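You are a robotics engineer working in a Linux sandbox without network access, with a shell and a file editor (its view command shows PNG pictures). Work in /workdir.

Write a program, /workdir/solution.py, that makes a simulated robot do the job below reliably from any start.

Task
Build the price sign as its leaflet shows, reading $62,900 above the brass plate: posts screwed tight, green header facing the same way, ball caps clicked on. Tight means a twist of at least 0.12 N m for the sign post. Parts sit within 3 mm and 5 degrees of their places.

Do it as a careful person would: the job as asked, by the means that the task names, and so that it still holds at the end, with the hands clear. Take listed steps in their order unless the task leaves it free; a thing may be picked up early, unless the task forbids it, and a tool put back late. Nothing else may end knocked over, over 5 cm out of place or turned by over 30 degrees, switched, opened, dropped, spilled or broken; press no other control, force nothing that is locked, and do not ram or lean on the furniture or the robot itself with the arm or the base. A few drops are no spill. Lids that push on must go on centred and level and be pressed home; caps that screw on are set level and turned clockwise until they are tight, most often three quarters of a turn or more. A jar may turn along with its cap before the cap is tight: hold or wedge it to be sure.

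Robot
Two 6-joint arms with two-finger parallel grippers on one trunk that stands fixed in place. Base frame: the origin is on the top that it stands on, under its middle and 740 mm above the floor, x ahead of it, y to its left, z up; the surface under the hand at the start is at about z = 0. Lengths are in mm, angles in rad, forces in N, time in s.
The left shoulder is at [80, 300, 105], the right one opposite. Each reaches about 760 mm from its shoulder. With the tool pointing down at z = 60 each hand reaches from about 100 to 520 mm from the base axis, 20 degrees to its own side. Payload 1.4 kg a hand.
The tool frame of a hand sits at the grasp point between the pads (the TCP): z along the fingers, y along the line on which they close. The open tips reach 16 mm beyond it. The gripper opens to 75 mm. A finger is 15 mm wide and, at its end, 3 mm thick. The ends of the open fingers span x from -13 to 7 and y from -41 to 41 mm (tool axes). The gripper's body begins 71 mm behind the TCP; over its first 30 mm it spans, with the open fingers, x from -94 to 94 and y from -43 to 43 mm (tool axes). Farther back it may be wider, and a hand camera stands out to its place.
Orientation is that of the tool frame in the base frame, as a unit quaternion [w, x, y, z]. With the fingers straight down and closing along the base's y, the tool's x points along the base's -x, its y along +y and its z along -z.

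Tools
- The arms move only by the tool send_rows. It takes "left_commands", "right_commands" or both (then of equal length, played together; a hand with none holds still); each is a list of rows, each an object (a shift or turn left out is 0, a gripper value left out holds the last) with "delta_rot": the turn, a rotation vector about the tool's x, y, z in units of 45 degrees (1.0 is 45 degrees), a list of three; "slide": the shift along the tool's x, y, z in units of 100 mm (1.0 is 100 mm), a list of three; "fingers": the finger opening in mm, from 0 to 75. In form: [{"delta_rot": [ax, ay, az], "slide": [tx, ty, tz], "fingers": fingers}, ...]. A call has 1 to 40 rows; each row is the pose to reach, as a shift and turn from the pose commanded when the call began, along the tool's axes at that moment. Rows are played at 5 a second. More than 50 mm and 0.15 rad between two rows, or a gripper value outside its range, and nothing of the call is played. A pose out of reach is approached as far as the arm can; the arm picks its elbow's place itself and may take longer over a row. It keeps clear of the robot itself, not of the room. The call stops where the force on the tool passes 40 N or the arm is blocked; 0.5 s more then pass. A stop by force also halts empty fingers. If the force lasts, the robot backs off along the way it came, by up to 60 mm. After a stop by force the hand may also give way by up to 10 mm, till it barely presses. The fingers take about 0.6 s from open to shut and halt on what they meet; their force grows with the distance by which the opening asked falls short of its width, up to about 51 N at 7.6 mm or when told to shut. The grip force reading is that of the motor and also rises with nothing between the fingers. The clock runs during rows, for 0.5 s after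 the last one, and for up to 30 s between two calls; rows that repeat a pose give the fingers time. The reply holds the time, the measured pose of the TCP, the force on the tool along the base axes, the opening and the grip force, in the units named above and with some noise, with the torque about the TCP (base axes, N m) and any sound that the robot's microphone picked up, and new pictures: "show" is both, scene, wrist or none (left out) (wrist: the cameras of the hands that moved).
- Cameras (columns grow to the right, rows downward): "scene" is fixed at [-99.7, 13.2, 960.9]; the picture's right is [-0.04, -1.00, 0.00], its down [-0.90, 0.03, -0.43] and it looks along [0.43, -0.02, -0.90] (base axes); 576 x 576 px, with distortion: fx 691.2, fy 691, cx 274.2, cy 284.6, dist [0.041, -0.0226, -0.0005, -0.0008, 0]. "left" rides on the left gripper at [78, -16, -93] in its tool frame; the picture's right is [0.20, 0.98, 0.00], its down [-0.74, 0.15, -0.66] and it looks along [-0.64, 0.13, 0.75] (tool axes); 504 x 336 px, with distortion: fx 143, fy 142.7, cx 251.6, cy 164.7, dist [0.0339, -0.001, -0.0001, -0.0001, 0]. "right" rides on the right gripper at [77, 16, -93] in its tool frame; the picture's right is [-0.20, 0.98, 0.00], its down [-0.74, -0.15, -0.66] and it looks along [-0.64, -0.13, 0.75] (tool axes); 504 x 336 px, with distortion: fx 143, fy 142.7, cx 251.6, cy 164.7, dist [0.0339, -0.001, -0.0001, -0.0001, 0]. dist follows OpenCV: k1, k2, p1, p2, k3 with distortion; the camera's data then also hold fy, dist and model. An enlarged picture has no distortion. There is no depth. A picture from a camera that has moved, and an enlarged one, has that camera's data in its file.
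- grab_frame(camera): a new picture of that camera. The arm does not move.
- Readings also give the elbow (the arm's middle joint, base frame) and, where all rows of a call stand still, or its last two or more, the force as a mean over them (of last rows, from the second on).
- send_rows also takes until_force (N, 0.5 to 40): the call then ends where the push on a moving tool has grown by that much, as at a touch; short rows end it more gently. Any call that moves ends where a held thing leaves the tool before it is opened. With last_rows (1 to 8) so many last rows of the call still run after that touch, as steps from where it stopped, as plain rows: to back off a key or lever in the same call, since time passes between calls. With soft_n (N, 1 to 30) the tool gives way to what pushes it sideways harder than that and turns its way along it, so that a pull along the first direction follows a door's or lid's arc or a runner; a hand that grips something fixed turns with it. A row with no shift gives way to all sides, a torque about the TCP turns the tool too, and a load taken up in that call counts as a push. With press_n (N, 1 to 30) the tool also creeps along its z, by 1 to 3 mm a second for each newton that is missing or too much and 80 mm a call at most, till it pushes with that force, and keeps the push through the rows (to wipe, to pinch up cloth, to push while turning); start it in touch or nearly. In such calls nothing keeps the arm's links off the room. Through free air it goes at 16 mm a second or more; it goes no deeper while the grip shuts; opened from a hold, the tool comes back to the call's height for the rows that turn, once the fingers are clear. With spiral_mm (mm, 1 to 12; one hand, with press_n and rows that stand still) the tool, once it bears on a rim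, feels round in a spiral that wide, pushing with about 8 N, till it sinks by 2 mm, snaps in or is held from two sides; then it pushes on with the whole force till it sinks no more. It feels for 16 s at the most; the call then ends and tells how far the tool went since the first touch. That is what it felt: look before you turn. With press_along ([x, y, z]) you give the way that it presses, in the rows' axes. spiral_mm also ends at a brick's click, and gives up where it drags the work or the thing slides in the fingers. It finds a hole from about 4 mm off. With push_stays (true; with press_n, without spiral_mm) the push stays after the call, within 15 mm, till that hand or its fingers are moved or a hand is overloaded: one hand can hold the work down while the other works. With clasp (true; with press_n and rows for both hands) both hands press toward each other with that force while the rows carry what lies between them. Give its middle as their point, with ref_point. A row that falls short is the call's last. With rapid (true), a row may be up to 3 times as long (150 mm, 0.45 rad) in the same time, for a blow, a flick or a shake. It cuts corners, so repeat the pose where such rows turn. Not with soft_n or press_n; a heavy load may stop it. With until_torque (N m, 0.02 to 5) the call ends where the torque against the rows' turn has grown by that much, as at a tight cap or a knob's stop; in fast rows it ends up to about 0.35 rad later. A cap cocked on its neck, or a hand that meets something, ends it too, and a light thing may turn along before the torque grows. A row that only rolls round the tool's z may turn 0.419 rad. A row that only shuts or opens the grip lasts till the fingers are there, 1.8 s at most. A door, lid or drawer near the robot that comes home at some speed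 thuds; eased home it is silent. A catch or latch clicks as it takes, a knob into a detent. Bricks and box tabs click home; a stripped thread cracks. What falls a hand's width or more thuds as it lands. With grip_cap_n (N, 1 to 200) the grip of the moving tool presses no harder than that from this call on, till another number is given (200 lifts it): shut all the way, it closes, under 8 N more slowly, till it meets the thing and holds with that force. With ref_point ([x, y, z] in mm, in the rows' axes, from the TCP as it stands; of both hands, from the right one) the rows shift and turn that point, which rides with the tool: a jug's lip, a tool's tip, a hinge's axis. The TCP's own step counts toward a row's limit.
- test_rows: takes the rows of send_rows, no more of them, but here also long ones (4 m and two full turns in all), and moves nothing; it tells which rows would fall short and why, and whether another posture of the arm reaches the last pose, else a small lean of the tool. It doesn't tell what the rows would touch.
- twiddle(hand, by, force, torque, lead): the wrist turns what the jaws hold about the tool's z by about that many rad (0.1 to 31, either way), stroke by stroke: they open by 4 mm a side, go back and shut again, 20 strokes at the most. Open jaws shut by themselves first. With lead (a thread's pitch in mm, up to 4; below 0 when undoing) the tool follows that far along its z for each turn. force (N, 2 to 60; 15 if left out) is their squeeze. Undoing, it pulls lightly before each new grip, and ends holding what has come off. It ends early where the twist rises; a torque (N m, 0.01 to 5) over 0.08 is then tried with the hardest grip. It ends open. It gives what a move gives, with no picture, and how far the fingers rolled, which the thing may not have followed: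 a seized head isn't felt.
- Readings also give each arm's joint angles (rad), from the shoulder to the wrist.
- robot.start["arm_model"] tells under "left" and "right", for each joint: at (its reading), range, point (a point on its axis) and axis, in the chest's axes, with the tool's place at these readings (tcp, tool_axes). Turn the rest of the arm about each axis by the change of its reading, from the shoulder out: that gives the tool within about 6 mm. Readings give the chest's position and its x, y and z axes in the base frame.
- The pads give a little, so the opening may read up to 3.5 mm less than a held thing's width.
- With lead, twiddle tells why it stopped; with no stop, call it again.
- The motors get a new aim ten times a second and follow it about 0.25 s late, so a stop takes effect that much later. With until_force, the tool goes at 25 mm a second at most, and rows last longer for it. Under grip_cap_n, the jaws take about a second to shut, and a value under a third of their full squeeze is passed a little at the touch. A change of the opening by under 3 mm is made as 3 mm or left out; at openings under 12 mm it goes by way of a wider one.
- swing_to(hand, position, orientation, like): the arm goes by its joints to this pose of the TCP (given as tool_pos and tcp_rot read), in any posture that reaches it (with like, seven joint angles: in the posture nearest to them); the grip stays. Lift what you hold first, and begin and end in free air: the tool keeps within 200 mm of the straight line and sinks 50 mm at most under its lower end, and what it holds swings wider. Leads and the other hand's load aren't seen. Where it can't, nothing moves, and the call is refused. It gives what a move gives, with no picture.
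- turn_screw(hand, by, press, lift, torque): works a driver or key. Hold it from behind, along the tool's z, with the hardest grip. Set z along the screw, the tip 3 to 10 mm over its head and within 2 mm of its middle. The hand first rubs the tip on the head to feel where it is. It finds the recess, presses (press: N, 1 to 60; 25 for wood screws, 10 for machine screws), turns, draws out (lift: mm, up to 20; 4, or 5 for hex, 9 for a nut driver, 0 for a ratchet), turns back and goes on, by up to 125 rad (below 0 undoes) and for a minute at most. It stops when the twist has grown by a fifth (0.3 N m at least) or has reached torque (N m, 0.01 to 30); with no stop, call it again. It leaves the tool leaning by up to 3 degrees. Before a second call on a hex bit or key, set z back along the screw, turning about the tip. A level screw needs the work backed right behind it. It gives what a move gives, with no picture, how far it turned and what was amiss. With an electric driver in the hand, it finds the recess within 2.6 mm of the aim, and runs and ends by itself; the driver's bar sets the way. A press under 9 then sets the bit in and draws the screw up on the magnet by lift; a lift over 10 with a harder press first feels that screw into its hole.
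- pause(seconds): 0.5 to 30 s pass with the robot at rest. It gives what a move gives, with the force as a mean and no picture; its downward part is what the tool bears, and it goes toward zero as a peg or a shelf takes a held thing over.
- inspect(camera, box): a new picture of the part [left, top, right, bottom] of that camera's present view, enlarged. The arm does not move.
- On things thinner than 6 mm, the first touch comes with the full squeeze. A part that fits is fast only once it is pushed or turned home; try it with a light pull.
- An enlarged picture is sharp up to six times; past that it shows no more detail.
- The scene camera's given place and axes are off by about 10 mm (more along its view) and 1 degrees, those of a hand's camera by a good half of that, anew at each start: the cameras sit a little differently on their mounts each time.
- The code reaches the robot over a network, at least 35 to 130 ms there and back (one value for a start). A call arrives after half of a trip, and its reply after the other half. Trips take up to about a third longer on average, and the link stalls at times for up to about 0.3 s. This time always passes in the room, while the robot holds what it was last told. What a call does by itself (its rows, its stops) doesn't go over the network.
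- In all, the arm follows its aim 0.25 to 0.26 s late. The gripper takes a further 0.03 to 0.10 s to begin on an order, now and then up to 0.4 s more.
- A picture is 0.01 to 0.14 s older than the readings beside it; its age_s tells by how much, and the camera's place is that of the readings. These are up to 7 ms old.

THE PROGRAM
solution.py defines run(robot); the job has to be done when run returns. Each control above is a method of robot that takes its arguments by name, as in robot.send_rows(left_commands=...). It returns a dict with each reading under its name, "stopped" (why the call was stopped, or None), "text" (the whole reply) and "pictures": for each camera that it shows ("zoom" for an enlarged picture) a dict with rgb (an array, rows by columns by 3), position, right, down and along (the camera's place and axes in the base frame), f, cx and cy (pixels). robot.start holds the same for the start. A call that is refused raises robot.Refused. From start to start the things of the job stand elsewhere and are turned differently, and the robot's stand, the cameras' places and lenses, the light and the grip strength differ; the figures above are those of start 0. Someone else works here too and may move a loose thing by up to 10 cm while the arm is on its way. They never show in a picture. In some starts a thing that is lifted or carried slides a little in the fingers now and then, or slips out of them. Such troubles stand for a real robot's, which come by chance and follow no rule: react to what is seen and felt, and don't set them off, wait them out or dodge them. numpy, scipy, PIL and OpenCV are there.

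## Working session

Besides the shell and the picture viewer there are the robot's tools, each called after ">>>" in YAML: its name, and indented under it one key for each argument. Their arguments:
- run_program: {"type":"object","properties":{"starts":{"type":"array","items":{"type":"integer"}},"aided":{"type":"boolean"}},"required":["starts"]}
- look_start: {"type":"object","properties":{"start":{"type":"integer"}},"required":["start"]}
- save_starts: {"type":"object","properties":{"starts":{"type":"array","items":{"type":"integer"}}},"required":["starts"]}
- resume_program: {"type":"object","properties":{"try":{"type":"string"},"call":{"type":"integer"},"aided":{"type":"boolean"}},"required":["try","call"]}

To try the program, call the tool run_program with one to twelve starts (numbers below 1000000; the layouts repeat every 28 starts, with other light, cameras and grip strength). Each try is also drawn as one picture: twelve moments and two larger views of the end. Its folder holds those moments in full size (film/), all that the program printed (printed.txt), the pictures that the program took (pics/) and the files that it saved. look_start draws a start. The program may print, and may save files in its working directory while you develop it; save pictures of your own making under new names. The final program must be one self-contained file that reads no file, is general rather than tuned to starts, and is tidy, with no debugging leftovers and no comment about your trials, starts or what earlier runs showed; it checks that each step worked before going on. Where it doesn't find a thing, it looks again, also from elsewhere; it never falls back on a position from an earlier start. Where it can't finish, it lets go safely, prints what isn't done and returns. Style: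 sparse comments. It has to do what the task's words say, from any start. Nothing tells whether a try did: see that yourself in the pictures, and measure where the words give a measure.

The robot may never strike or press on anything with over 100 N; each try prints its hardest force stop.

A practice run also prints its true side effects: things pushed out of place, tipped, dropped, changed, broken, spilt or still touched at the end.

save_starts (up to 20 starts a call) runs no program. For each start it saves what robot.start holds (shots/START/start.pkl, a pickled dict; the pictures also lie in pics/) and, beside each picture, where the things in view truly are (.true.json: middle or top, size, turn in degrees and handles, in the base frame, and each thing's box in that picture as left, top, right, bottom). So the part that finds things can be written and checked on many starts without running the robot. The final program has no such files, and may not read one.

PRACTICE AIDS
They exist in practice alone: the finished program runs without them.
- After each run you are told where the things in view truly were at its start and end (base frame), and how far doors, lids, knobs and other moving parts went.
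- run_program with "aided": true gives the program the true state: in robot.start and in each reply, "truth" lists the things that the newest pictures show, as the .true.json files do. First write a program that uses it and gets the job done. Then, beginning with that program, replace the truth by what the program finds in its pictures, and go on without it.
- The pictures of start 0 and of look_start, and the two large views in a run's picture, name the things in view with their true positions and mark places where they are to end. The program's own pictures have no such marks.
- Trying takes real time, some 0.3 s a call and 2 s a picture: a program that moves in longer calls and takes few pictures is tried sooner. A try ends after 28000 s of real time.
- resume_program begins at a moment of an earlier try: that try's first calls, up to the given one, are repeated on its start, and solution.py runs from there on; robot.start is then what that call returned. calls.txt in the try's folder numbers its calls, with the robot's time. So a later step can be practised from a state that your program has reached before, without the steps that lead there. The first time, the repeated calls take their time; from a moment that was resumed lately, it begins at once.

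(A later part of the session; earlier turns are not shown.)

```bash
cd /workdir && cat src/h_plan.py
```

```text
# ---------------------------------------------------------------- planning

Site = namedtuple("Site", "anchor rel entry grasps settled", defaults=[None, None])
Hold = namedtuple("Hold", "cost spin out stages")
SLACK, CELL = 25, 12
CELLS = np.moveaxis(np.mgrid[-48:640:CELL, -600:601:CELL, 0:300:CELL], 0, -1)
PLACES = np.array([shift(x, y) for x in range(120, 481, 30) for y in range(-300, 301, 30)])
SPINS = np.array([turn(Z, angle * DEG) for angle in range(0, 360, 15)])


def level_spins(kind, T, grasp, slope=0.15):
    """The turns of a part about its axis that point the fingers down and, for a round one, keep their line level."""
    spins = SPINS if kind.round else SPINS[:1]
    tools = T @ spins @ grasp
    return spins[(np.abs(tools[:, 2, 1]) < (slope if kind.round else 1)) & (tools[:, 2, 2] < -0.05)]


def prices(holds):
    return {key: hold.cost for key, hold in holds.items()}


class Planner:
    """Chooses hands, grasps, viewpoints and routes that keep clear of everything."""

    def __init__(self, bench):
        self.bench, self.dice, self.foreseen = bench, bench.dice, []

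    def gaps(self, pts, ignore=(), slack=0):
        """How far points are from the located things and from the sides of the job's area."""
        things = [(thing.shape, thing.pose) for thing in self.bench.located() if thing not in ignore]
        side = np.minimum(self.bench.sides[1] - pts[:, 1], pts[:, 1] - self.bench.sides[0]) + 3 * slack
        gaps = np.minimum(np.maximum(side, pts[:, 2] - 75), np.maximum(side + 110, pts[:, 2] - 170))
        gaps = np.maximum(gaps, 190 - pts[:, 0])
        for shape, T in [(TRUNK, np.eye(4)), *things, *self.foreseen]:
            gaps = np.minimum(gaps, shape.distance(apply(inv(T), pts)) + slack / 6)
        return gaps

    def room(self, arm, q, gap, ignore=(), other_q=None, slack=0):
        """The least clearance of an arm and of what it holds, for each row of joint angles."""
        centres, radii = arm.balls(q, gap)
        own = arm.own_room(q, centres[:, radii < 45], radii[radii < 45])
        if arm.held and arm.held not in ignore:
            T = arm.forward(q)[0] @ arm.held.rel
            centres = np.concatenate([centres, arm.held.shape.skin @ T[:, :3, :3].transpose(0, 2, 1) + T[:, None, :3, 3]], 1)
            radii = np.r_[radii, np.zeros(len(arm.held.shape.skin))]
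        pts = centres.reshape(-1, 3)
        gaps = np.minimum(self.gaps(pts, [arm.held, *ignore], slack), pts[:, 2])
        other = self.bench.other(arm)
        balls, sizes = other.balls(other.q if other_q is None else other_q, other.gap)
        column = other.chain.points[0] * [(1, 1, 1), (1, 1, 0.3)]
        balls, sizes = np.r_[balls[sizes > 8], column], np.r_[sizes[sizes > 8], 50, 50]
        gaps = np.minimum(gaps, (cdist(pts, balls) - sizes).min(1) + slack)
        return np.minimum(2 * own + slack, (gaps.reshape(len(q), -1) - radii).min(1))

    def way_out(self, thing, T, entry):
        """Two shifts from a pose: up and out of its seat, then to where the thing can be carried off."""
        for height, aside in itertools.product(entry + np.arange(16, 100, 12), (0, -24, 24)):
            offset = height * Z + aside * unit(T[:3, 1] * (1, 1, 0))
            if self.gaps(apply(T, thing.shape.skin) + offset, [thing]).min() >= 13:
                break
        return height * Z, offset

    @staticmethod
    def strain(arm, tools):
        """Joint angles for tool poses, and a cost that grows toward the joints' limits and with the reach."""
        q = arm.inverse(tools)
        margin, reach = arm.margin(q), norm(tools[..., :2, 3] - arm.chain.points[0, :2], axis=-1)
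        cost = (2 * ramp(-margin, -0.25, 0) ** 2 + 4 * ramp(reach, 350, 750) ** 2 + 4 * ramp(-reach, -260, -60) ** 2
                + 0.5 * (q[..., 5] / 2) ** 2 + 0.5 * (q[..., 4] - np.pi / 2) ** 2)
        cost = cost + sum(5 * (np.abs(q - missed).max(-1) < 0.25) for missed in arm.missed)
        for barred in arm.barred:
            cost = np.where(np.abs(q - barred).max(-1) < 0.2, np.inf, cost)
        return q, np.where(margin > 0.05, cost, np.inf)

    @staticmethod
    def options(arm, thing, T, allowed, askew):
        """Each grasp, turn of a round thing and tool pose to try, with its cost; a lying cap may be taken askew."""
        slants = np.array([0, -16, 16, -32, 32, -45, 45] if askew and thing.kind is CAP and T[2, 2] < 0.5 else [0]) * DEG
        swings = [shift(z=BALL) @ turn(T[2, :3], slant) @ shift(z=-BALL) for slant in slants]
        for k in allowed:
            grasp, held = thing.kind.grasps[k], thing is arm.held and k == thing.grasp
            tool = inv(thing.rel) if held else grasp.pose
            for spin in level_spins(thing.kind, T, tool, 0.6 if held else 0.15):
                for slant, swing in zip(slants, swings):
                    yield k, swing @ spin, T @ swing @ spin @ tool, grasp.cost + 14 * abs(slant), grasp.gap, held

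    def holds(self, thing, T, entry, allowed=None, askew=False, slack=0):
        """For each arm and grasp, the cheapest way to hold a thing at T and to lift it from there.

        With slack, the hand may graze things and come closer to the robot, which checks that itself.
        """
        found, out = {}, self.way_out(thing, T, entry)
        for arm in self.bench.arms:
            if not (options := list(self.options(arm, thing, T, allowed or usual_grasps(thing.kind), askew))):
                continue
            ks, spins, tools, cost, gaps, held = map(np.array, zip(*options))
            stages = [shift(*offset) @ tools for offset in (-min(entry, 12) * Z, 0 * Z, *out)]
            q, strain = self.strain(arm, np.stack([*stages, self.above(arm, tools, apply(T, thing.shape.pts))], 1))
            cost, room = cost + strain.max(1) + slack / 4, np.zeros((len(q), 4))
            if (rows := np.isfinite(cost)).any():
                room[rows] = self.room(arm, q[rows, 1:].reshape(-1, 6), gaps[rows].repeat(4), [thing],
                                       self.bench.other(arm).rest, slack).reshape(-1, 4)
            clear = (room[:, 0] > 1 - 5 * held) & (room[:, 1:] > [3, 6, 6]).all(1)
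            cost += 3 * ramp(-room[:, 1:].min(1), -25, 0) ** 2
            for row in np.flatnonzero(clear)[np.argsort(cost[clear])]:
                found.setdefault((arm, int(ks[row])), Hold(cost[row], spins[row], out, q[row, 1:]))
        return found

    def pickups(self, thing):
        """The best holds on a thing where it is."""
        loose = thing.parent is self.bench.belief
        place = thing, thing.pose, 0 if loose else 12, loose and range(len(thing.kind.grasps)), True
        holds = self.holds(*place, SLACK) | self.holds(*place)
        return dict(sorted(holds.items(), key=lambda item: item[1].cost)[:50])

    def clearing(self, arm):
        """Joint angles that hold a thing, tilted as it is, just above a roomy place."""
        T = shift(*-arm.held.pose[:2, 3], 40 - arm.held.points()[:, 2].min()) @ arm.pose
        q, cost = self.strain(arm, np.concatenate([PLACES @ turn(Z, yaw) @ T for yaw in np.arange(0, 6, 0.5)]))
        best = np.argsort(cost)[:600]
        return q[best[np.nanargmin(cost[best] - self.room(arm, q[best], arm.gap))]]

    @staticmethod
    def lifted(arm, tools, offsets, most=25):
        """Tool poses shifted by offsets; they lean outward where the joints need it."""
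        across = unit(np.cross(tools[:, :3, 3] - arm.chain.points[0], Z))
        tries = np.array([tools for _ in range(0, most, 8)])
        tries[..., :3, 3] += offsets
        for lean, poses in zip(range(0, most, 8), tries):
            poses[:, :3, :3] = Rotation.from_rotvec(across * lean * DEG).as_matrix() @ tools[:, :3, :3]
        return tries[np.minimum(arm.margin(arm.inverse(tries)), 0.08).round(2).argmax(0), np.arange(len(tools))]

    def above(self, arm, tools, pts):
        """Tool poses drawn up, square to their closing lines, from a thing with these points."""
        batch = tools.reshape(-1, 4, 4)
        up = unit(Z - batch[:, :3, 1] * batch[:, 2:3, 1])
        return self.lifted(arm, batch, up * (pts[:, 2].max() + ABOVE - batch[:, 2:3, 3])).reshape(tools.shape)

    def raised(self, arm, q, height):
        higher = arm.inverse(self.lifted(arm, arm.forward([q])[0], height * Z, 70)[0])
        return higher if arm.margin(higher) > 0.04 else q

    def route(self, arm, goal, gap, margin=22):
        """Joint angles that lead clear to the goal."""
        start = arm.q
        ends = self.room(arm, np.array([start, goal]), gap)

        def rate(path):
            q = np.vstack([np.linspace(a, b, int(np.abs(b - a).max() / 0.04) + 2) for a, b in zip(path, path[1:])])
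            T, points, axes = arm.forward(q)
            steps = norm(np.diff(T[:, :3, 3], axis=0), axis=1) + 40 * norm(np.diff(q, axis=0), axis=1)
            way = np.r_[0, np.cumsum(steps)]
            need = np.minimum(margin, np.minimum(ends[0] + 0.12 * way, ends[1] + 0.12 * way[::-1]) - 2.5)
            ahead = ((points[:, 4] - points[:, 0]) * np.cross(axes[:, 1], Z)).sum(1)
            room = np.where(ahead > min(60, *ahead[[0, -1]] - 10), self.room(arm, q, gap), -99)
            risk = 3 * ramp(-room, -50, 0) + 2 * ramp(-T[:, 2, 3], -170, -90)
            return max(0, (need - room).max()), steps @ (1 + risk[1:]), room.min()

        lifts = [[self.raised(arm, q, max(least, level - arm.forward(q)[0][2, 3]))
                  for least, level in ((0, 0), (0, 130), (25, 170), (50, 210), (90, 260))] for q in (start, goal)]
        rated = [(rate(path), path) for path in ([start, *pair, goal] for pair in zip(*lifts))]
        wanted = 0 if any(score[0] == 0 for score, _ in rated) else 3
        for _ in range(400):
            if sum(score[0] == 0 for score, _ in rated) >= wanted:
                break
            a, b = (self.dice.choice(options) for options in lifts)
            via = a + self.dice.uniform() * (b - a) + self.dice.normal(0, 0.35, 6)
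            via = self.raised(arm, via, self.dice.uniform(0, 120))
            if arm.margin(via) > 0.04:
                rated.append((rate([start, a, via, b, goal]), [start, a, via, b, goal]))
        (lack, _, least), path = min(rated, key=lambda entry: entry[0])
        log("  route", len(path), len(rated), "lack", round(lack, 1), "ends", ends.round(1))  #dbg
        if lack and least < min(margin / 4, ends.min() - 5):
            arm.barred.append(goal)
            raise Trouble("there is no clear way for the arm")
        return path

    def vantage(self, arm, pts, facing=Z, near=130, margin=40, but=()):
        """Joint angles from which the hand's camera sees points well, from the side that they face."""
        middle, count = pts.mean(0), 12000
        away = unit(self.dice.normal(size=(count, 3)) + Z + facing)
        eye = middle + away * self.dice.uniform(near, near + 300, (count, 1))
        right = unit(np.cross(away, self.dice.normal(size=(count, 3))))
        cameras = np.tile(np.eye(4), (count, 1, 1))
        cameras[:, :3] = np.stack([right, np.cross(-away, right), -away, eye], -1)
        cameras = cameras @ turn(X, -22 * DEG)
        seen = (pts - eye[:, None]) @ cameras[:, :3, :3]
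        x, y = (seen[..., :2] / np.maximum(seen[..., 2:], 1)).transpose(2, 0, 1)
        q = arm.inverse(cameras @ inv(arm.camera.rel))
        good = ((np.abs(x) < 1.3) & (y > -0.95) & (y < -0.08)).all(1) & (away @ facing > 0.18) & (arm.margin(q) > 0.1)
        cost = norm(eye - middle, axis=1) / np.maximum(away @ facing, 0.01) ** 0.7 + 25 * norm(q - arm.q, axis=1)
        best = np.flatnonzero(good)[np.argsort(cost[good])][:2000]
        for k in best[self.room(arm, q[best], arm.gap) > margin] if len(best) else ():
            if not self.bench.hidden(eye[k], pts, [arm, *arm.fingers.values(), *but]).any() and arm.reaches(q[k]):
                return q[k]
        return None


class Transfer:
    """Plans the way of a thing to a site, through relays where it is set down and taken anew.

    A key is an arm and a grasp. The cost of each key at each relay is guessed at first, and worked out
    once the cheapest way leads through that relay.
    """

    def __init__(self, planner, thing):
        self.planner, self.thing, self.keys = planner, thing, []
        self.free = np.minimum(planner.gaps(CELLS.reshape(-1, 3), [thing]).reshape(CELLS.shape[:3]), CELLS[..., 2])
        self.groups = list(self.relays())
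        self.sites = [site for _, _, sites, _ in self.groups for site in sites]
        self.tolls = np.concatenate([tolls for *_, tolls in self.groups])
        self.marks = np.array([(site.anchor.pose @ site.rel)[:3] * [60, 60, 60, 1] for site in self.sites]).reshape(-1, 12)
        self.costs = np.zeros((2, len(self.sites), 0))

    def relays(self):
        """Groups of relays: their places, the thing's stances there when let go and at rest, their sites and tolls."""
        bench, kind = self.planner.bench, self.thing.kind
        if kind is TILE:
            sites = [Site(rack, slot @ spin, 11) for rack, slot in bench.free_slots(bench.rack) for spin in SPINS[::12]]
            places = np.array([site.anchor.pose @ site.rel for site in sites]).reshape(-1, 4, 4)
            yield places, [np.eye(4)] * 2, sites, np.full(len(sites), 3)
        for stance, rest, toll in stances(kind):
            spins = SPINS[:1] if kind.round and rest[2, 2] > 0.9 else SPINS if kind is HEADER else SPINS[::2]
            places = (PLACES[:, None] @ spins).reshape(-1, 4, 4)
            skin = apply(stance, self.thing.shape.skin[::3]) @ places[:, :3, :3].transpose(0, 2, 1) + places[:, None, :3, 3]
            free = self.planner.gaps(skin.reshape(-1, 3), [self.thing]).reshape(len(places), -1)
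            free = np.minimum(free, 345 - np.abs(skin[..., 1])).min(1)
            places, cramped = places[free > 14], ramp(-free[free > 14], -25 if kind is HEADER else -60, 0)
            sites = [Site(bench.belief, place @ stance, 0, None, place @ rest) for place in places]
            yield places, [stance, rest], sites, 3 + toll + 3 * cramped

    def guess(self, key, places, stance):
        arm, grasp = key[0], self.thing.kind.grasps[key[1]]
        tools = (stance @ level_spins(self.thing.kind, stance, grasp.pose) @ grasp.pose)
        centres, radii = arm.tool_balls(grasp.gap)
        tools = tools[(tools[:, 2, :3] @ centres.T + tools[:, 2, 3:] - radii).min(1, initial=99) > 0]
        if not len(tools) or not len(places):
            return np.full(len(places), np.inf)
        q, cost = self.planner.strain(arm, shift(z=8) @ places[:, None] @ tools[::len(tools) // 9 + 1])
        centres, radii = arm.balls(q[np.isfinite(cost)], grasp.gap)
        cells = np.rint((centres[:, radii > 12] - CELLS[0, 0, 0]) / CELL).astype(int)
        room = self.free.ravel()[np.ravel_multi_index(np.moveaxis(cells, -1, 0), self.free.shape, "clip")]
        cost[np.isfinite(cost)] += np.where((room > radii[radii > 12]).all(1), 0, np.inf)
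        return grasp.cost + cost.min(1)

    def enrol(self, keys):
        for key in keys:
            if key not in self.keys:
                columns = []
                for places, (stance, rest), _, _ in self.groups:
                    come = self.guess(key, places, stance)
                    columns.append([come, come if np.allclose(stance, rest) else self.guess(key, places, rest)])
                self.keys.append(key)
                self.costs = np.dstack([self.costs, np.hstack(columns)])

    def row(self, prices):
        return np.array([prices.get(key, np.inf) for key in self.keys])

    def work_out(self, relay, others):
        """The holds that set the thing down at a relay; keys that fail there get dearer at similar ones among others."""
        site, allowed = self.sites[relay], sorted({k for _, k in self.keys})
        come = go = self.planner.holds(self.thing, site.anchor.pose @ site.rel, site.entry, allowed)
        if site.settled is not None and not np.allclose(site.settled, site.rel):
            go = self.planner.holds(self.thing, site.settled, 0)
        costs = np.array([self.row(prices(come)), self.row(prices(go))])
        similar = others & (norm(self.marks - self.marks[relay], axis=1) < 70)
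        self.costs[:, similar] += 2 * (np.isinf(costs) & np.isfinite(self.costs[:, relay]))[:, None]
        self.costs[:, relay] = costs
        return come

    def search(self, starts, ends, direct):
        """The key to go on with, its first relay and the hold there (None if it needs none); None if there is no way."""
        self.enrol([*starts, *itertools.product(self.planner.bench.arms, usual_grasps(self.thing.kind))])
        (come, go), goal, known, guessed = self.costs, self.row(ends), {}, np.ones(len(self.sites), bool)
        while len(self.sites):
            tolls, value = self.tolls + np.where(guessed, 1.5 if len(known) < 80 else np.inf, 0), goal
            for _ in range(4):
                through = come + ((go + value).min(1) + tolls)[:, None]
                value = np.minimum(goal, through.min(0))
            totals = self.row(starts) + (value if direct else through.min(0))
            if np.isinf(totals.min()):
                break
            key, column, way = self.keys[totals.argmin()], totals.argmin(), []
            while value[column] < goal[column] or not (direct or way):
                way.append(through[:, column].argmin())
                column = (go[way[-1]] + value).argmin()
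            if not guessed[way].any():
                log("  way", round(totals.min()), len(way), "relays;", len(known), "worked out")  #dbg
                return (key, self.sites[way[0]], known[way[0]][key]) if way else (key, None, None)
            relay = way[guessed[way].argmax()]
            guessed[relay] = False
            known[relay] = self.work_out(relay, guessed)
        return None

    def onward(self, site, starts, direct=True):
        """The best of the keys starts to go on with, and the site and hold that it leads to next."""
        seat = self.thing, site.anchor.pose @ site.rel, site.entry, site.grasps
        ends = self.planner.holds(*seat) or self.planner.holds(*seat, slack=SLACK)
        totals = {key: starts[key] + ends[key].cost for key in starts if key in ends and direct}
        key, relay, hold = min(totals, key=totals.get, default=None), None, None
        if starts and ends and totals.get(key, np.inf) > 6 + min(starts.values()):
            key, relay, hold = self.search(starts, prices(ends), direct) or (key, None, None)
        return key and (key, relay or site, hold or ends[key])

    def aside(self, key):
        """A relay for a thing held in that way, as search gives it."""
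        return self.search({key: 0}, dict.fromkeys(itertools.product(self.planner.bench.arms, usual_grasps(self.thing.kind)), 0), False)
```

```bash
cd /workdir && cat src/e_belief.py src/f_arm.py
```

```text
# ---------------------------------------------------------------- what is believed about poses

SEEN, BIAS = 0.4, 0.8


class Belief:
    """A Kalman filter over the errors of all frames: cameras, arms and things. It is also the world's frame."""

    pose, located = np.eye(4), True

    def __init__(self):
        self.x, self.P = np.zeros(0), np.zeros((0, 0))

    def rates(self):
        return np.zeros((6, len(self.x)))

    def enrol(self, count):
        self.x, self.P = np.pad(self.x, (0, count)), np.pad(self.P, (0, count))
        return np.arange(len(self.x) - count, len(self.x))

    def fade(self, at, keep, sigma):
        """Keep that share of some errors and add new doubt to them."""
        self.x[at] *= keep
        self.P[at] *= np.reshape(keep, (-1, 1))
        self.P[:, at] *= keep
        self.P[at, at] += np.square(sigma)

    def observe(self, pictures, things, blockers, doubt=None, nudge=0):
        """Learn from the outlines of things; tells for each thing in view what share of its outline was found.

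        The search begins a nudge away from the errors believed so far.
        """
        prior, failed, things = self.x, {}, list(things)
        while things:
            self.x = prior
            P, shares = self.align(pictures, things, blockers, doubt, nudge)
            log("  saw", {t.name: round(float(s), 2) for t, s in shares.items()})  #dbg
            worst = min(shares, key=shares.get, default=None)
            if worst is None or shares[worst] > SEEN:
                self.P = P
                return failed | shares
            failed[worst] = shares[worst]
            things = [thing for thing in shares if thing is not worst]
        self.x = prior
        return failed

    def state(self):
        return self.x.copy(), self.P.copy()

    def restore(self, state):
        self.x, self.P = (part.copy() for part in state)

    def align(self, pictures, things, blockers, doubt, nudge):
        prior, P, shares = self.x, self.P, {}
        self.x = prior + nudge
        for width in (1, 0.65, 0.4, 0.22, 0.1, 0.03):
            placed = [(blocker, blocker.pose) for blocker in blockers]
            terms = [Sighting(pic, thing, placed, width, doubt, P * (width < 1)) for pic in pictures for thing in things]
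            things = [thing for thing in things if sum(t.sought for t in terms if t.thing is thing) >= 12]
            terms = [term for term in terms if term.thing in things]
            if not terms:
                self.x = prior
                return self.P, {}
            for tight in (1, 0.6, 0.4):
                H, weight, pull, blur = zip(*(term.linearise(tight) for term in terms))
                H, weight, blur = np.vstack(H), block_diag(*weight), np.diag(np.concatenate(blur) ** 2)
                gain = self.P @ H.T @ inv(np.eye(len(H)) + weight @ (H @ self.P @ H.T + blur))
                self.x = prior + gain @ (weight @ H @ (self.x - prior) - np.concatenate(pull))
            P = self.P - gain @ weight @ H @ self.P
        for thing in things:
            mine = [term for term in terms if term.thing is thing]
            shares[thing] = sum(term.fitting() for term in mine) / sum(term.sought for term in mine)
        return (P + P.T) / 2, shares


class Sighting:
    """The edges that one picture shows of one thing."""

    def __init__(self, pic, thing, blockers, width, doubt, P):
        self.pic, self.thing = pic, thing
        T, H = self.relative()
        doubt = H @ (thing.belief.P * width ** 2 + P) @ H.T if doubt is None else np.diag(np.square(doubt * width))
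        eye, place = pic.pose[:3, 3], thing.pose

        def hidden(pts):
            pts = apply(place, pts)
            return np.any([b.hides(B, eye, pts) for b, B in blockers if b is not thing] + [np.zeros(len(pts))], 0)

        found, self.sought = find_edges(pic, T, thing.shape, doubt, hidden)
        self.p, tangent, self.px, self.normal = found[:4]
        self.reach, self.scatter = found[4][:, 0], found[5][:, 0]
        lines = np.c_[tangent, np.cross(self.p, tangent)].round(1)
        self.lines = (np.unique(lines, axis=0)[:, None] == lines).all(-1)

    def relative(self):
        """The thing's pose in the camera's frame, and how its twist there depends on the errors."""
        T = self.thing.pose
        return inv(self.pic.pose) @ T, adjoint(inv(T)) @ (self.thing.rates() - self.pic.frame.rates())

    def misfit(self, T):
        return ((self.pic.project(apply(T, self.p)) - self.px) * self.normal).sum(1)

    def linearise(self, tight):
        T, H = self.relative()
        r, J = self.misfit(T), pixel_rates(self.pic, T, self.p, self.normal)
        spread = np.maximum(self.scatter, 0.3 * tight * self.reach)
        w = 1 / (1 + (r / (1.5 * spread)) ** 2) ** 2 / (2.5 * spread) ** 2
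        both, on_line = np.c_[J, r], self.lines * w
        shared = on_line @ both / np.sqrt(on_line.sum(1) + 1 / (BIAS * (self.lines * self.scatter).max(1, initial=0)) ** 2)[:, None]
        sums = both.T @ (w[:, None] * both) - shared.T @ shared
        blur = 0.08 + 0.15 * norm(T[:3, 3]) / self.pic.f[0]
        return H, sums[:6, :6], sums[:6, 6], blur * np.repeat([1, 1 / self.thing.shape.radius], 3)

    def fitting(self):
        return (np.abs(self.misfit(self.relative()[0])) < 3 * self.scatter).sum()


def doubts(x, y, z, about_x, about_y, about_z):
    return np.array([x, y, z, about_x * DEG, about_y * DEG, about_z * DEG])


def on_table(slide, spin):
    return doubts(slide, slide, 0, 0, 0, spin)


IN_SLOT = doubts(0.4, 0.4, 0.3, 1.5, 0.3, 0.7)
SCREWED = doubts(0.1, 0.1, 0.7, 0.1, 0.1, 0)
GRIPPED = doubts(0.7, 0.3, 0.7, 0.5, 1.5, 0.5)
SLIDING = doubts(4, 0.3, 4, 1, 8, 1)
LEANING = doubts(0, 0, 10, 12, 12, 0)
ROLLING = doubts(2.5, 1, 2.5, 12, 12, 12)


class Frame:
    """A pose that rides on a parent frame; its error is a twist along the parent's axes about a pivot."""

    def __init__(self, belief):
        self.belief, self.at, self.parent = belief, belief.enrol(6), None
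        self.pivot, self.rest = np.eye(4), turn(Z, -np.pi / 2)

    def attach(self, parent, rel, sigma, pivot=None):
        self.parent, self.pivot = parent, shift(*(rel[:3, 3] if pivot is None else pivot))
        self.rest = inv(self.pivot) @ rel
        self.belief.fade(self.at, 0, sigma)

    def loosen(self, sigma):
        self.belief.fade(self.at, 1, sigma)

    @property
    def located(self):
        return self.parent is not None and self.parent.located

    @property
    def rel(self):
        return self.pivot @ twist(self.belief.x[self.at]) @ self.rest

    @property
    def pose(self):
        return self.parent.pose @ self.rel

    def rates(self):
        """How the world twist of this frame depends on the errors."""
        J = self.parent.rates()
        J[:, self.at] = adjoint(self.parent.pose @ self.pivot @ shift(*self.belief.x[self.at[:3]]))
        return J


class Thing(Frame):
    def __init__(self, belief, kind):
        super().__init__(belief)
        self.kind, self.shape, self.name = kind, kind.shape, kind.name
        self.sign = self.former_sign = self.former_place = self.grasp = self.site = None
        self.seen = True

    def lose(self):
        self.former_sign, self.former_place, self.seen = self.sign or self.former_sign, self.pose[:3, 3], True
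        self.parent = self.sign = self.site = None

    def points(self):
        return apply(self.pose, self.shape.pts)

    def redefine(self, turned):
        """Relabel the sides of a symmetric thing."""
        self.rest = self.rest @ turned

    def hides(self, T, eye, pts):
        back = inv(T)
        return self.shape.hides(apply(back, eye), apply(back, pts))


class Camera(Frame):
    """The scene camera, or the camera of an arm."""

    def __init__(self, belief, name, shot, arm=None):
        super().__init__(belief)
        self.name, self.arm, self.table = name, arm, table_colour(shot["rgb"])
        self.mount = inv(arm.read) @ camera_pose(shot) if arm else camera_pose(shot)
        self.attach(arm or belief, self.mount, doubts(6, 6, 6, 0.6, 0.6, 0.6) if arm else doubts(10, 10, 16, 1, 1, 1))
        self.lens = Picture(shot, self)


# ---------------------------------------------------------------- an arm

class Arm:
    """One arm: its readings, how it truly stands beside them, and its moves. Poses and angles are true ones."""

    PLAY, located = 0.0015, True
    STIFFNESS, WRIST_TORQUE = np.repeat([500., 20.], 3), 1.6

    def __init__(self, robot, belief, side):
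        self.robot, self.belief, self.name = robot, belief, side
        self.chain = Chain(robot.start, side)
        self.offset, self.sag, self.play = (belief.enrol(6) for _ in range(3))
        self.base = Frame(belief)
        self.base.attach(belief, np.eye(4), 0, self.chain.points[0] * (1, 1, 0))
        self.doubt(1)
        self.fingers = {s: Thing(belief, kind) for s, kind in FINGERS.items()}
        self.read_q = self.held = self.cache = self.aim = None
        self.barred, self.missed, self.snapped = [], [], False
        self.take(robot.start)
        self.camera = Camera(belief, side, robot.start["pictures"][side], self)
        outward = flat(*self.chain.points[0, :2], np.sign(self.chain.points[0, 1]) * 70 * DEG)
        self.rest = self.chain.inverse(outward @ shift(350, 0, 260) @ DOWN @ turn(Y, -40 * DEG))

    def doubt(self, share):
        """Add that share of the first doubt about how the arm stands."""
        self.base.loosen(share * doubts(5, 5, 4, 0.8, 0.8, 0.3))
        for at, sigma in ((self.offset, np.repeat([0.008, 0.028], 3)), (self.sag, 0.006), (self.play, self.PLAY)):
            self.belief.fade(at, 1, share * sigma)

    def take(self, reply):
        def reading(key):
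            return np.array(reply[f"{self.name}_{key}"], float)

        self.gap, self.force, self.moment = float(reading("finger_gap")), reading("wrist_force"), reading("moment")
        self.angles = reading("joint angles")[Chain.JOINTS]
        self.stand(pose(Rotation.from_quat(np.roll(reading("tcp_rot"), -1)).as_matrix(), reading("tool_pos")))
        self.aim = self.read
        heard = str(reply.get("heard", ""))
        self.snapped = "snap" in heard or self.snapped and "pop" not in heard
        for s, finger in self.fingers.items():
            finger.attach(self, shift(y=s * self.gap / 2), 0)
        return reply

    def stand(self, read):
        q = self.chain.inverse(read)
        q = q if np.abs(q - self.angles).max() < 0.08 else self.angles
        if self.read_q is not None:
            keep = np.exp(-np.abs(q - self.read_q) / 0.5 - norm(q - self.read_q) / 2)
            self.belief.fade(self.play, keep, self.PLAY * np.sqrt(1 - keep ** 2))
        self.read, self.read_q, self.load = read, q, self.loads(q)

    def loads(self, q):
        """The weight's lever on each joint, roughly 1 at full reach."""
        T, points, axes = self.chain.forward(q)
        masses = [(T[..., :3, :3] @ [-40, 0, -110] + T[..., :3, 3], 6),
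                  ((points[..., 2, :] + points[..., 3, :]) / 2, 3), ((points[..., 1, :] + points[..., 2, :]) / 2, 2)]
        return sum((np.cross(at[..., None, :] - points, -Z) * axes).sum(-1) * (np.arange(6) < joints)
                   for at, joints in masses) / 400

    def bend(self, load):
        x = self.belief.x
        return x[self.offset] + x[self.sag] * load + x[self.play]

    @property
    def q(self):
        return self.read_q + self.bend(self.load)

    def forward(self, q):
        return self.chain.forward(q, self.base.pose)

    def inverse(self, T):
        return self.chain.inverse(inv(self.base.pose) @ T)

    def stance(self):
        key = np.r_[self.q, self.belief.x[self.base.at]]
        if self.cache is None or (self.cache[0] != key).any():
            self.cache = key, self.forward(self.q), {}
        return self.cache[1]

    @property
    def pose(self):
        return self.stance()[0]

    def rates(self):
        _, points, axes = self.stance()
        screws = np.c_[np.cross(points, axes), axes].T
        J = self.base.rates()
        J[:, self.offset], J[:, self.sag], J[:, self.play] = screws, screws * self.load, screws
        return J

    def readings_for(self, q):
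        return q - self.bend(self.loads(q - self.bend(self.load)))

    def margin(self, q):
        return self.chain.margin(self.readings_for(q))

    def tool_balls(self, gap):
        """Centres and radii of balls that enclose the gripper, for each opening; the fingers come first."""
        fingers = np.r_[FINGER_BALLS * [1, -1, 1, 1], FINGER_BALLS]
        balls = np.vstack([fingers, PALM_BALLS, [*self.camera.rel[:3, 3], 23]])
        opening = np.pad(np.sign(fingers[:, 1:2]) * Y / 2, ((0, len(balls) - len(fingers)), (0, 0)))
        return balls[:, :3] + np.asarray(gap)[..., None, None] * opening, balls[:, 3]

    def balls(self, q, gap):
        """Centres and radii of balls that enclose the gripper and the links."""
        (T, points, _), (tool, radii) = self.forward(q), self.tool_balls(gap)
        links = [points[..., j, :] * (1 - t) + points[..., j + 1, :] * t
                 for j, steps in ((1, 4), (2, 5), (3, 2), (4, 1)) for t in np.arange(steps) / steps][1:]
        centres = tool @ np.swapaxes(T[..., :3, :3], -1, -2) + T[..., None, :3, 3]
        return np.concatenate([centres, np.stack(links, -2)], -2), np.r_[radii, np.full(len(links), 48)]

    def own_room(self, q, centres, radii):
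        """How far balls are from the arm's own upper link, column and foot plate."""
        points = self.forward(q)[1]
        foot, gaps = points[:, :1] * (1, 1, 0), []
        for a, b, radius in ((points[:, 1:2], points[:, 2:3], 38), (foot, points[:, 1:2], 52),
                             (foot + 20 * X - 85 * Y, foot + 20 * X + 85 * Y, 28)):
            t = np.clip(((centres - a) * (b - a)).sum(-1) / ((b - a) ** 2).sum(-1), 0, 1)
            gaps.append(norm(centres - a - t[..., None] * (b - a), axis=-1) - radii - radius)
        return np.min(gaps, (0, 2))

    def hides(self, _, eye, pts):
        self.stance()
        if self.gap not in self.cache[2]:
            self.cache[2][self.gap] = self.balls(self.q, self.gap)
        centres, radii = self.cache[2][self.gap]
        keep = (radii > 8) & (norm(centres - eye, axis=1) > radii + 20)
        return passes_near(eye, pts, centres[keep], radii[keep] + 0.008 * norm(centres[keep] - eye, axis=1))

    def commands(self, rows, **extra):
        return {f"{self.name}_commands": [{"delta_rot": (rotvec(D) * 4 / np.pi).tolist(),
                                           "slide": (D[:3, 3] / 100).tolist(), **extra} for D in rows]}

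    def send(self, rows, fingers=None, bearing=False, **options):
        """Play rows, given as poses relative to the aim: where the tool tends to come to rest under its command.

        With bearing, something below may keep the tool from getting down to its aim.
        """
        extra = {} if fingers is None else {"fingers": float(np.clip(fingers, 0, 75))}
        aim = self.aim @ rows[-1]
        reply = self.take(self.robot.send_rows(**self.commands(rows, **extra), **options))
        short = shift(z=(aim - self.read)[2, 3])
        if "row's line" in (reply["stopped"] or ""):
            self.aim = inv(short) @ aim
        elif not (reply["stopped"] or fell_short(reply)):
            share = min(1, 0.3 + norm(untwist(rows[-1]) * np.repeat([1, 200], 3)) / 80)
            self.aim = blend(aim, short @ self.read if bearing else self.read, share)
        log(f"  {self.name} {len(rows)} rows", options, "at", self.pose[:3, 3].round(1), "F", self.force, "M", self.moment, "gap", self.gap, reply["stopped"], reply["clock"])  #dbg
        return reply

    def rollable(self, angles):
        """The last of these turns about the tool's z that the robot can make."""
        if len(angles):
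            text = self.robot.test_rows(**self.commands([turn(Z, angle) for angle in angles]))["text"]
            short = re.search(r"fall short: row (\d+)", text)
            angles = angles[:int(short[1]) - 1] if short else angles
        return angles[-1] if len(angles) else 0.

    def reaches(self, q):
        rows = self.rows_to(np.linspace(self.q, q, 21)[1:])
        return "no clear posture" not in self.robot.test_rows(**self.commands(rows))["text"]

    def rows_to(self, qs):
        model = self.chain.forward(self.read_q)[0]
        return inv(self.aim) @ self.read @ inv(model) @ self.chain.forward(self.readings_for(qs))[0]

    def follow(self, path, **options):
        """Go through a list of joint angles; returns the last reply."""
        fine = np.vstack([np.linspace(a, b, int(np.abs(b - a).max() / 0.01) + 2) for a, b in zip(path, path[1:])])
        T = self.chain.forward(fine)[0]
        steps = np.maximum(norm(np.diff(T[:, :3, 3], axis=0), axis=1) / 32, norm(np.diff(T[:, :3, :3], axis=0), axis=(1, 2)) / 0.15)
        way = np.r_[0, np.cumsum(steps)]
        count = int(way[-1]) + 1
        marks = np.r_[np.linspace(0, way[-1], count + 1)[1:-1], way[-1] - min(0.3, way[-1] / count / 2), way[-1]]
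        qs = np.stack([np.interp(marks, way, angles) for angles in fine.T], 1)
        parts = np.array_split(qs, (len(qs) - 1) // 24 + 1)
        for part in parts:
            rows = self.rows_to(part)
            rows = np.concatenate([between(np.eye(4), rows[0], 40), rows[1:]])
            reply = self.send(rows, **{k: v for k, v in options.items() if k != "show" or part is parts[-1]})
            if reply["stopped"]:
                break
        return reply

    def row_to(self, T):
        row = self.rows_to(self.inverse(T))
        return inv(self.pose) @ T if np.isnan(row).any() else row

    def move(self, T, step=25., hold=0, **options):
        """Go straight to a pose nearby."""
        goal = self.row_to(T)
        return self.send(between(np.eye(4), goal, step) + [goal] * hold, **options)

    def press(self, point, force):
        """Push straight down at a point for as long as it sinks, then ease off.

        The soft joints are led past their angles by as much as that force bends them.
        """
        (start, points, axes), sunk = self.stance(), 0
        levers = (np.cross(point - points, -Z) * axes).sum(1) / 1000
        lead = levers * min(force, self.WRIST_TORQUE / np.abs(levers[3:]).max()) / self.STIFFNESS
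        for _ in range(8):
            goal = self.rows_to(self.inverse(shift(z=-sunk - 2) @ start) + lead)
            aim = self.aim @ goal
            if not self.send(between(np.eye(4), goal, 4) + [goal])["stopped"]:
                self.aim = aim
            before, sunk = sunk, (start - self.pose)[2, 3]
            log("  press", force, (self.pose - start)[:3, 3].round(1))  #dbg
            if self.snapped or sunk - before < 0.6 or norm((start - self.pose)[:2, 3]) > 5:
                break
        self.move(shift(z=-sunk) @ start, bearing=True)

    def grip(self, gap, **options):
        return self.send([np.eye(4)] * 3, fingers=gap, **options)

    def roll(self, angle, step, **options):
        return self.send([turn(Z, a) for a in np.linspace(0, angle, int(abs(angle) / step) + 2)[1:]], **options)

    def lost_hold(self):
        return self.held is not None and self.gap < self.held.kind.grasps[self.held.grasp].width - 5


def fell_short(reply):
    return "out of reach" in reply["text"]


def between(A, B, step):
    """Poses from just after A to B, at most step mm apart."""
    count = int(max(norm(B[:3, 3] - A[:3, 3]) / step, norm(rotvec(inv(A) @ B)) / 0.12)) + 1
    return [blend(A, B, t) for t in np.arange(1, count + 1) / count]
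```

```bash
cd /workdir && cat src/d_parts.py && cat dev/dbg.py dev/ed.py dev/d1.py build.py && cat dev/e5.py
```

```text
# ---------------------------------------------------------------- the parts and the gripper

PRICE, HEADING = "$62900", "heading"
PLINTH_TOP, SLOT_FLOOR, RACK_FLOOR, STUD_X = 26, 12.5, 5, 162
POST_FOOT, POST_SHOULDER, POST_TOP, BAR, BALL = 26.8, 69, 93, 12, 24.5
ABOVE, FROM_THE_HEAD = 28, range(10)
SPARE = 12  # Grasps of this cost and more only serve to get a fallen thing out of a tight spot.
DOWN = pose(np.diag([-1., 1, -1]))

# The strokes on a tile's face: x from its middle and z from its foot, in turn.
GLYPHS = {
    "$": [[1, 59, 1, 22], [10, 50, 5, 53, -4, 53, -9, 48, -5, 43, 6, 39, 10, 33, 6, 28, -4, 28, -9, 32]],
    "0": [[0, 57, 6, 55, 10, 47, 10, 35, 6, 27, 0, 24, -6, 27, -11, 35, -11, 47, -6, 55, 0, 57]],
    "1": [[-7, 50, 1, 57, 1, 24]],
    "2": [[-14, 51, -10, 56, -3, 57, 3, 54, 5, 48, 2, 41, -14, 25, 5, 25], [14, 26, 12, 20]],
    "3": [[-9, 53, -3, 57, 5, 56, 9, 50, 7, 44, -1, 42, 7, 40, 11, 33, 7, 26, -1, 24, -9, 29]],
    "4": [[5, 24, 5, 57, -11, 34, 11, 34]],
    "5": [[9, 56, -8, 56, -9, 42, 0, 45, 8, 42, 10, 35, 7, 27, 0, 24, -6, 25, -10, 29]],
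    "6": [[7, 57, 0, 57, -6, 53, -10, 44, -11, 34, -7, 27, 0, 24, 7, 27, 11, 34, 7, 41, 0, 43, -7, 41, -11, 34]],
    "7": [[-10, 56, 10, 56, -3, 24]],
    "8": [[0, 42, -8, 47, -7, 54, 0, 57, 7, 54, 8, 47, 0, 42, -10, 36, -8, 27, 0, 24, 8, 27, 10, 36, 0, 42]],
    "9": [[-7, 24, 0, 25, 6, 28, 10, 37, 11, 48, 7, 55, 0, 57, -7, 55, -11, 48, -7, 41, 0, 39, 7, 41, 11, 48]],
}

Grasp = namedtuple("Grasp", "pose width gap cost back")
Kind = namedtuple("Kind", "name shape rests grasps round", defaults=((), False))


def slot_rims(count, pitch, z):
    rims = []
    for x, s in itertools.product((np.arange(count) - (count - 1) / 2) * pitch, (-1, 1)):
        rims.append([(x - 21.6, s * 4.6, z), (x + 21.6, s * 4.6, z), -s * Y])
        rims.append([(x + s * 21.6, -4.6, z), (x + s * 21.6, 4.6, z), -s * X])
    return rims


def lying(shape, T, count):
    """A resting pose on the table and the headings to try for it."""
    return shift(z=-apply(T, shape.pts)[:, 2].min()) @ T, np.arange(count) * 2 * np.pi / count


def grasps(at, closing, width, ahead, tilts, back=0., cost=0., opening=22, ways=(1, -1)):
    """Grasps from back mm behind a point: the fingers close along a line and point ahead, tilted about that line."""
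    axes = [(way * closing, rot(way * closing * tilt * DEG) @ ahead, tilt) for way in ways for tilt in tilts]
    return [Grasp(pose(np.c_[np.cross(y, z), y, z], at - back * z), width, width + opening,
                  cost + (tilt / 45) ** 2 * (not back), back) for y, z, tilt in axes]


def tile_grasps():
    """By the faces from the head; then, to right a tile, by the faces from a side, by the edges and by the ends."""
    def across(at, closing, width, tilts, cost, opening):
        return [grasp for side in (Y, -Y) for tilt in tilts
                for grasp in grasps(at, closing, width, side, [tilt], 13.5 + 0.087 * abs(tilt), cost, opening)]

    found, fan = grasps(60 * Z, Y, 8, -Z, (0, -15, 15, -30, 30)), (0, -14, 14, -28, 28, -43, 43)
    found += grasps(43 * Z, Y, 8, -Z, (-45, 45), 18, 5) + grasps(33 * Z, Y, 8, -Z, (-90, 90), 14, 5)
    for z in (30, 52):
        found += across(z * Z, X, 42, (-43, -25, 25, 43), 8 + (z < 40), 16)
    found += across(33 * Z, X, 42, [0], 8, 14)
    for x, z in itertools.product((-11, 0, 11), (11, 33, 55)):
        found += grasps(x * X + z * Z, Y, 8, -Z, range(0, 360, 20), 16, SPARE + np.hypot(x, z - 33) / 10, 13)
    for z in (8, 20, 33, 46, 58):
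        found += across(z * Z, X, 42, fan, SPARE + abs(z - 33) / 10, 9)
    for x in (-12, 0, 12):
        found += across(x * X + 33 * Z, Z, 66, fan, SPARE + 1 + abs(x) / 6, 9)
    return found


def post_grasps():
    """From the top; then from the side, for one that lies."""
    found = grasps(66 * Z, Y, 20, -Z, [0], ways=[1])
    found += grasps(45 * Z, Y, 20, -Z, (-45, 45, -58, 58, -90, 90), 9, 3, 18, [1])
    for z in (10, 27, 45, 62):
        found += grasps(z * Z, Y, 20, -Z, [s * tilt for tilt in range(45, 136, 15) for s in (-1, 1)], 11, SPARE, 10, [1])
    return found


def header_grasps():
    """By the gable; then by the upper edge of the bar, for one that lies."""
    found = grasps(58 * Z, Y, 8, -Z, (0, -12, 12, -24, 24, -36, 36))
    for x, side in itertools.product((0, -30, 30), (Y, -Y)):
        found += grasps(x * X + 6 * Z - 6 * side, Z, BAR, side, (0, -18, 18), 15.5, SPARE + abs(x) / 10, 10)
    return found


def cap_grasps():
    """By the ball; then by the ends."""
    tilts = [s * tilt for tilt in (15, 32, 50, 60, 72, 85, 100, 115, 130, 145) for s in (-1, 1)]
    return grasps(BALL * Z, Y, 25, -Z, tilts, 7, ways=[1]) + grasps(18 * Z, Z, 36, X, [0], 9, 2)


def make_kinds():
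    level, along = np.eye(4), np.arange(0, 180, 4) * DEG
    plinth = Shape((box((-180, 180), (-36, 36), (3.3, PLINTH_TOP)), "red"),
                   *[(lathe((4, PLINTH_TOP), (4, 36.5), (3, 38), x=x), "brass") for x in (-STUD_X, STUD_X)],
                   rims=slot_rims(6, 47, PLINTH_TOP))
    rack = Shape((box((-215, 215), (-24.1, 24.1), (0, 16)), "wood"), rims=slot_rims(8, 52, 16))
    leaflet = Shape((Solid([(x, y + t, z) for x in (-210, 210) for t in (0, 3) for y, z in ((0, 0), (130, 266))]), "paper"))
    tile = Shape((box((-21, 21), (-4, 4), (0, 66)), "white"))
    gable = Solid([(x, y, z) for y in (-4, 4) for x, z in ((-125, BAR), (125, BAR), (125, 44), (-125, 44), (0, 80))])
    header = Shape((box((-180, 180), (-16, 16), (0, BAR)), "green"), (gable, "green"))
    post = Shape((lathe((10.7, 0), (10.7, 12), (10, POST_SHOULDER)), "brass"),
                 (lathe((4, POST_SHOULDER), (4, 91.5), (3, POST_TOP)), "brass"))
    cap = Shape((lathe((10.4, 0), (10.4, 12.5), (7, 16)), "brass"),
                (lathe((7, 15), (12.3, 22), (12.5, 27.5), (9.5, 32), (3, 36)), "brass"))
    fallen = [(lying(tile, turn(axis, s * np.pi / 2), 1)[0], along[::3]) for s in (1, -1) for axis in (X, Y)]
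    return (Kind("plinth", plinth, [(level, along)]),
            Kind("rack", rack, [(level, along)]),
            Kind("leaflet", leaflet, [(level, np.arange(-120, -59, 4) * DEG)]),
            Kind("tile", tile, [(level, along[::3]), *fallen], tile_grasps()),
            Kind("header", header, [(level, along), *(lying(header, turn(X, s * 100 * DEG), 90) for s in (1, -1))], header_grasps()),
            Kind("post", post, [(level, [0]), lying(post, turn(Y, np.pi / 2), 24)], post_grasps(), True),
            Kind("cap", cap, [lying(cap, turn(Y, 85 * DEG), 24), (level, [0])], cap_grasps(), True))


PLINTH, RACK, LEAFLET, TILE, HEADER, POST, CAP = make_kinds()


def usual_grasps(kind):
    return [k for k, grasp in enumerate(kind.grasps) if grasp.cost < SPARE]


def stances(kind):
    """The ways to set a thing down on the table: its pose when let go, its pose at rest, and a cost.

    A fallen header is let go tilted on an edge of its bar, from where it rocks upright.
    """
    rocking = [shift(y=-s * 16) @ turn(X, s * 30 * DEG) @ shift(y=s * 16) for s in (1, -1) if kind is HEADER]
    return [(rest, rest, 3 * (kind is TILE)) for rest, _ in kind.rests] + [(T, np.eye(4), 5) for T in rocking]


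def finger_kind(side):
    def section(z, back, front, thick, bevel):
        return [(back, 0, z), (front + bevel, side * min(bevel, 1), z), (front, side * thick, z),
                (back, side * min(thick, 5), z)]

    tip, middle, root = section(16, -5.5, 6, 3, 0), section(-13, -26.5, 7, 8, 3), section(-35, -37, 8, 16.5, 0)
    return Kind("finger", Shape((Solid(tip + middle), "dark"), (Solid(middle + root), "dark")), ())


FINGERS = {side: finger_kind(side) for side in (-1, 1)}
FINGER_BALLS = np.array([(x, y, z, r) for z, y, r, xs in (
    (14, 1.5, 2, (-4, 4)), (7, 2, 3, (-9, 4)), (-1, 3, 3.5, (-14, -5, 4)), (-13, 4, 5, (-22, -9, 4)),
    (-24, 6, 7, (-29, -13, 2)), (-36, 8, 9, (-45, -30, -15, 0)), (-47, 9, 11, (-64, -44)),
    (-59, 9, 13, (-83, -58, -32, -4))) for x in xs], float)
PALM_BALLS = np.array([(x, y, -86, 16) for x in (-79, -55, -31, -7) for y in (-28, 0, 28)]
                      + [(-43, 0, -118, 44), (25, 0, -100, 16), (50, 0, -100, 16)])
TRUNK = Shape((lathe((52, 0), (52, 115), sides=8), "dark"), (box((-200, 24), (-24, 24), (95, 500)), "dark"))


def rack_slot(k):
    return shift((k - 3.5) * 52, 0, RACK_FLOOR)


def plinth_slot(k):
    return shift((k - 2.5) * 47, 0, SLOT_FLOOR)


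import pickle, time, traceback
np.set_printoptions(precision=2, suppress=True, linewidth=200)
_LOG = []
_N = [0]


_JOB, _REC, _TR = [], [], [0]
_init = Hands.__init__
def _keep(self, robot):
    _init(self, robot); _JOB.append(self)
Hands.__init__ = _keep


def dump(name):
    J = _JOB[-1]; b = J.bench
    nm = lambda p: None if p is None else 'w' if p is b.belief else ('a', b.arms.index(p)) if p in b.arms else ('t', b.things.index(p))
    S = dict(start=b.robot.start, state=b.belief.state(), sides=b.sides, i=_REC and _REC[-1].n, truth=_REC and _REC[-1].truth,
             done={k: b.things.index(v) for k, v in J.done.items()},
             frames=[(nm(t.parent), t.pivot, t.rest, t.sign, t.former_sign, t.former_place, t.grasp) for t in b.things],
             arms=[(a.read, a.read_q, a.load, a.gap, a.angles, a.barred, a.held and b.things.index(a.held)) for a in b.arms])
    pickle.dump(S, open(name, "wb"))


def log(*a):
    if a and a[0] == "TROUBLE":
        _TR[0] += 1; a = (*a, "#%d" % _TR[0])
        dump("st%d.pkl" % _TR[0])
    with open("log.txt", "a") as f:
        print(*a, file=f)


def snap(pictures, things, bench):
    for pic in pictures:
        im = (255 * (np.clip(pic.rgb, 0, 255) / 255) ** .7).astype('u1')[..., ::-1].copy()
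        C = inv(pic.pose)
        for t in things:
            T = C @ t.pose
            for m, p, _, o in t.shape.contours(inv(T)[:3, 3], 2.):
                q = apply(T, p); q = q[q[:, 2] > 5]
                u = pic.project(q).round().astype(int)
                u = u[(u >= 0).all(1) & (u[:, 0] < im.shape[1]) & (u[:, 1] < im.shape[0])]; im[u[:, 1], u[:, 0]] = (255, 255, 0)
        cv2.putText(im, str(_N[0]), (3, 16), 0, .55, (0, 255, 255), 2)
        cv2.imwrite("s%03d.jpg" % _N[0], im, [cv2.IMWRITE_JPEG_QUALITY, 92]); log("  snap", _N[0], pic.camera.name); _N[0] += 1


class Recorder:
    def __init__(self, robot):
        self.robot, self.start, self.Refused, self.n = robot, robot.start, robot.Refused, 0
        self.truth = None; _REC.append(self)
        self.file = open("rec.pkl", "wb"); pickle.dump(robot.start, self.file)

    def __getattr__(self, name):
        def call(**kw):
            self.n += 1
            try:
                r = getattr(self.robot, name)(**kw)
            except self.robot.Refused as e:
                pickle.dump((name, kw, str(e)), self.file); log("REFUSED", name, e); raise
            pickle.dump((name, kw, r), self.file); self.file.flush(); self.truth = r.get("truth") or self.truth
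            if name not in ("inspect", "grab_frame"):
                text = r["text"]
                extra = [l for l in text.split("\n") if not l.startswith(("left_", "right_", "clock", "chest"))]
                log("   #%d" % self.n, name, " ".join(extra)[:400])
            return r
        return call
def _p(f): return '/workdir/src/'+f+('' if f.endswith('.py') else '.py')
def sub(f,a,b):
    f=_p(f);s=open(f).read(); assert s.count(a)==1,(f,a,s.count(a)); open(f,'w').write(s.replace(a,b))
def between_(f,a,z,b):
    f=_p(f);s=open(f).read(); i=s.index(a); j=s.index(z,i) if z else len(s); open(f,'w').write(s[:i]+b+s[j:])
DROPS = {"tile": .6, "post": .7, "cap": .7, "header": 1.}
LAST = 11


class Dropper:
    """Practice only: lets the held thing go in the middle of a carry."""
    def __init__(self, robot):
        self.robot, self.start, self.Refused, self.armed = robot, robot.start, robot.Refused, None

    def __getattr__(self, name):
        return getattr(self.robot, name)

    def send_rows(self, **kw):
        key = "left_commands" if "left_commands" in kw else "right_commands"
        if not self.armed:
            return self.robot.send_rows(**kw)
        n, width = self.armed
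        rows = [dict(r) for r in kw[key]]
        n = min(n, len(rows) - 2)
        self.armed = None
        for r in rows[n:]:
            r["fingers"] = width + 14
        self.robot.send_rows(**{key: rows[:n + 3]})
        reply = dict(self.robot.send_rows(**{key: [{"fingers": 0}] * 3}))
        reply["stopped"] = "forced drop"
        return reply


def run(robot):
    robot = Dropper(Recorder(robot))
    job = Job(robot)
    dice = np.random.default_rng(int(abs(robot.start["left_tool_pos"][2]) * 10))
    travel, dropped = job.travel, set()

    def travel2(arm, goal, *a, **k):
        t = arm.held
        if t and id(t) not in dropped:
            dropped.add(id(t))
            if dice.uniform() < DROPS[t.name]:
                robot.armed = int(dice.integers(1, 7)), arm.gap
        return travel(arm, goal, *a, **k)

    examine = job.examine

    def examine2(t):
        n0 = _N[0]
        examine(t)
        tr = [x for x in _REC[-1].truth or [] if t.name in x["name"]]
        if t.located and tr:
            c = apply(t.pose, t.shape.centre)
            x = min(tr, key=lambda x: norm(c - x["centre"]))
            log("EXAMINED", t.name, c.round(), "off", (c - x["centre"]).round(), "tilt", round(np.arccos(t.pose[2, 2]) / DEG), x["tilt"], t.sign, "snaps", n0, _N[0])
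        else:
            log("EXAMINED", t.name, "located" if t.located else "rejected", "snaps", n0, _N[0])

    job.examine = examine2
    job.wake()
    job.prepare()
    job.travel = travel2
    calibrate = job.calibrate
    job.calibrate = lambda arm: None
    for step in job.steps[:LAST]:
        log("STEP", step.name)
        for attempt in range(4):
            try:
                if attempt:
                    job.back_off()
                    if attempt > 1:
                        job.empty_hands()
                    job.prepare()
                job.perform(step)
                print(step.name, "ok", attempt) if attempt else None
                break
            except (Trouble, robot.Refused) as trouble:
                log("TROUBLE", trouble)
                if "forced" not in str(trouble):
                    print(" ", str(trouble)[:70])
            except Exception:
                traceback.print_exc()
                break
        else:
            print(step.name, "FAILED")
            log("FAILED")
            if "tile" not in step.name:
                break
        job.back_off()
        job.empty_hands()
    job.finish()
import sys,glob,re
src=''.join(open(f).read() for f in sorted(glob.glob('/workdir/src/[a-z]_*.py')))
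if len(sys.argv)>1 and sys.argv[1]=='final':
    src=''.join(l for l in src.splitlines(True) if not l.rstrip().endswith('#dbg'))
else:
    src+=open('/workdir/dev/dbg.py').read()
    for f in sys.argv[1:]: src+='\n\n'+open(f).read()
compile(src,'s','exec');open('/workdir/solution.py','w').write(src);print(len(src.splitlines()),'lines')
import pickle,numpy as np
np.set_printoptions(precision=2,suppress=True,linewidth=200)
O=pickle.load(open('/tmp/e4_a.pkl','rb'))+pickle.load(open('/tmp/e4_b.pkl','rb'))
print(len(O))
for run,i,name,k,entry,h,rows in O:
    if len(rows)<2: continue
    r=rows[1];j=1+r[1:,0].argmax();w=rows[0];jw=1+w[1:,0].argmax()
    if r[j,0]-r[0,0]>.05 or (h and abs(h[0])>3 and name in('tile','header')) or r[0,0]<.6:
        print(run[-3:],i,name,k,entry,'h',[float(x) for x in h],'| wide',w[0,0].round(2),w[jw,:2],'| zoom',r[:,0],'d',r[1:,1].round(0),'a',r[j,2].round())
```

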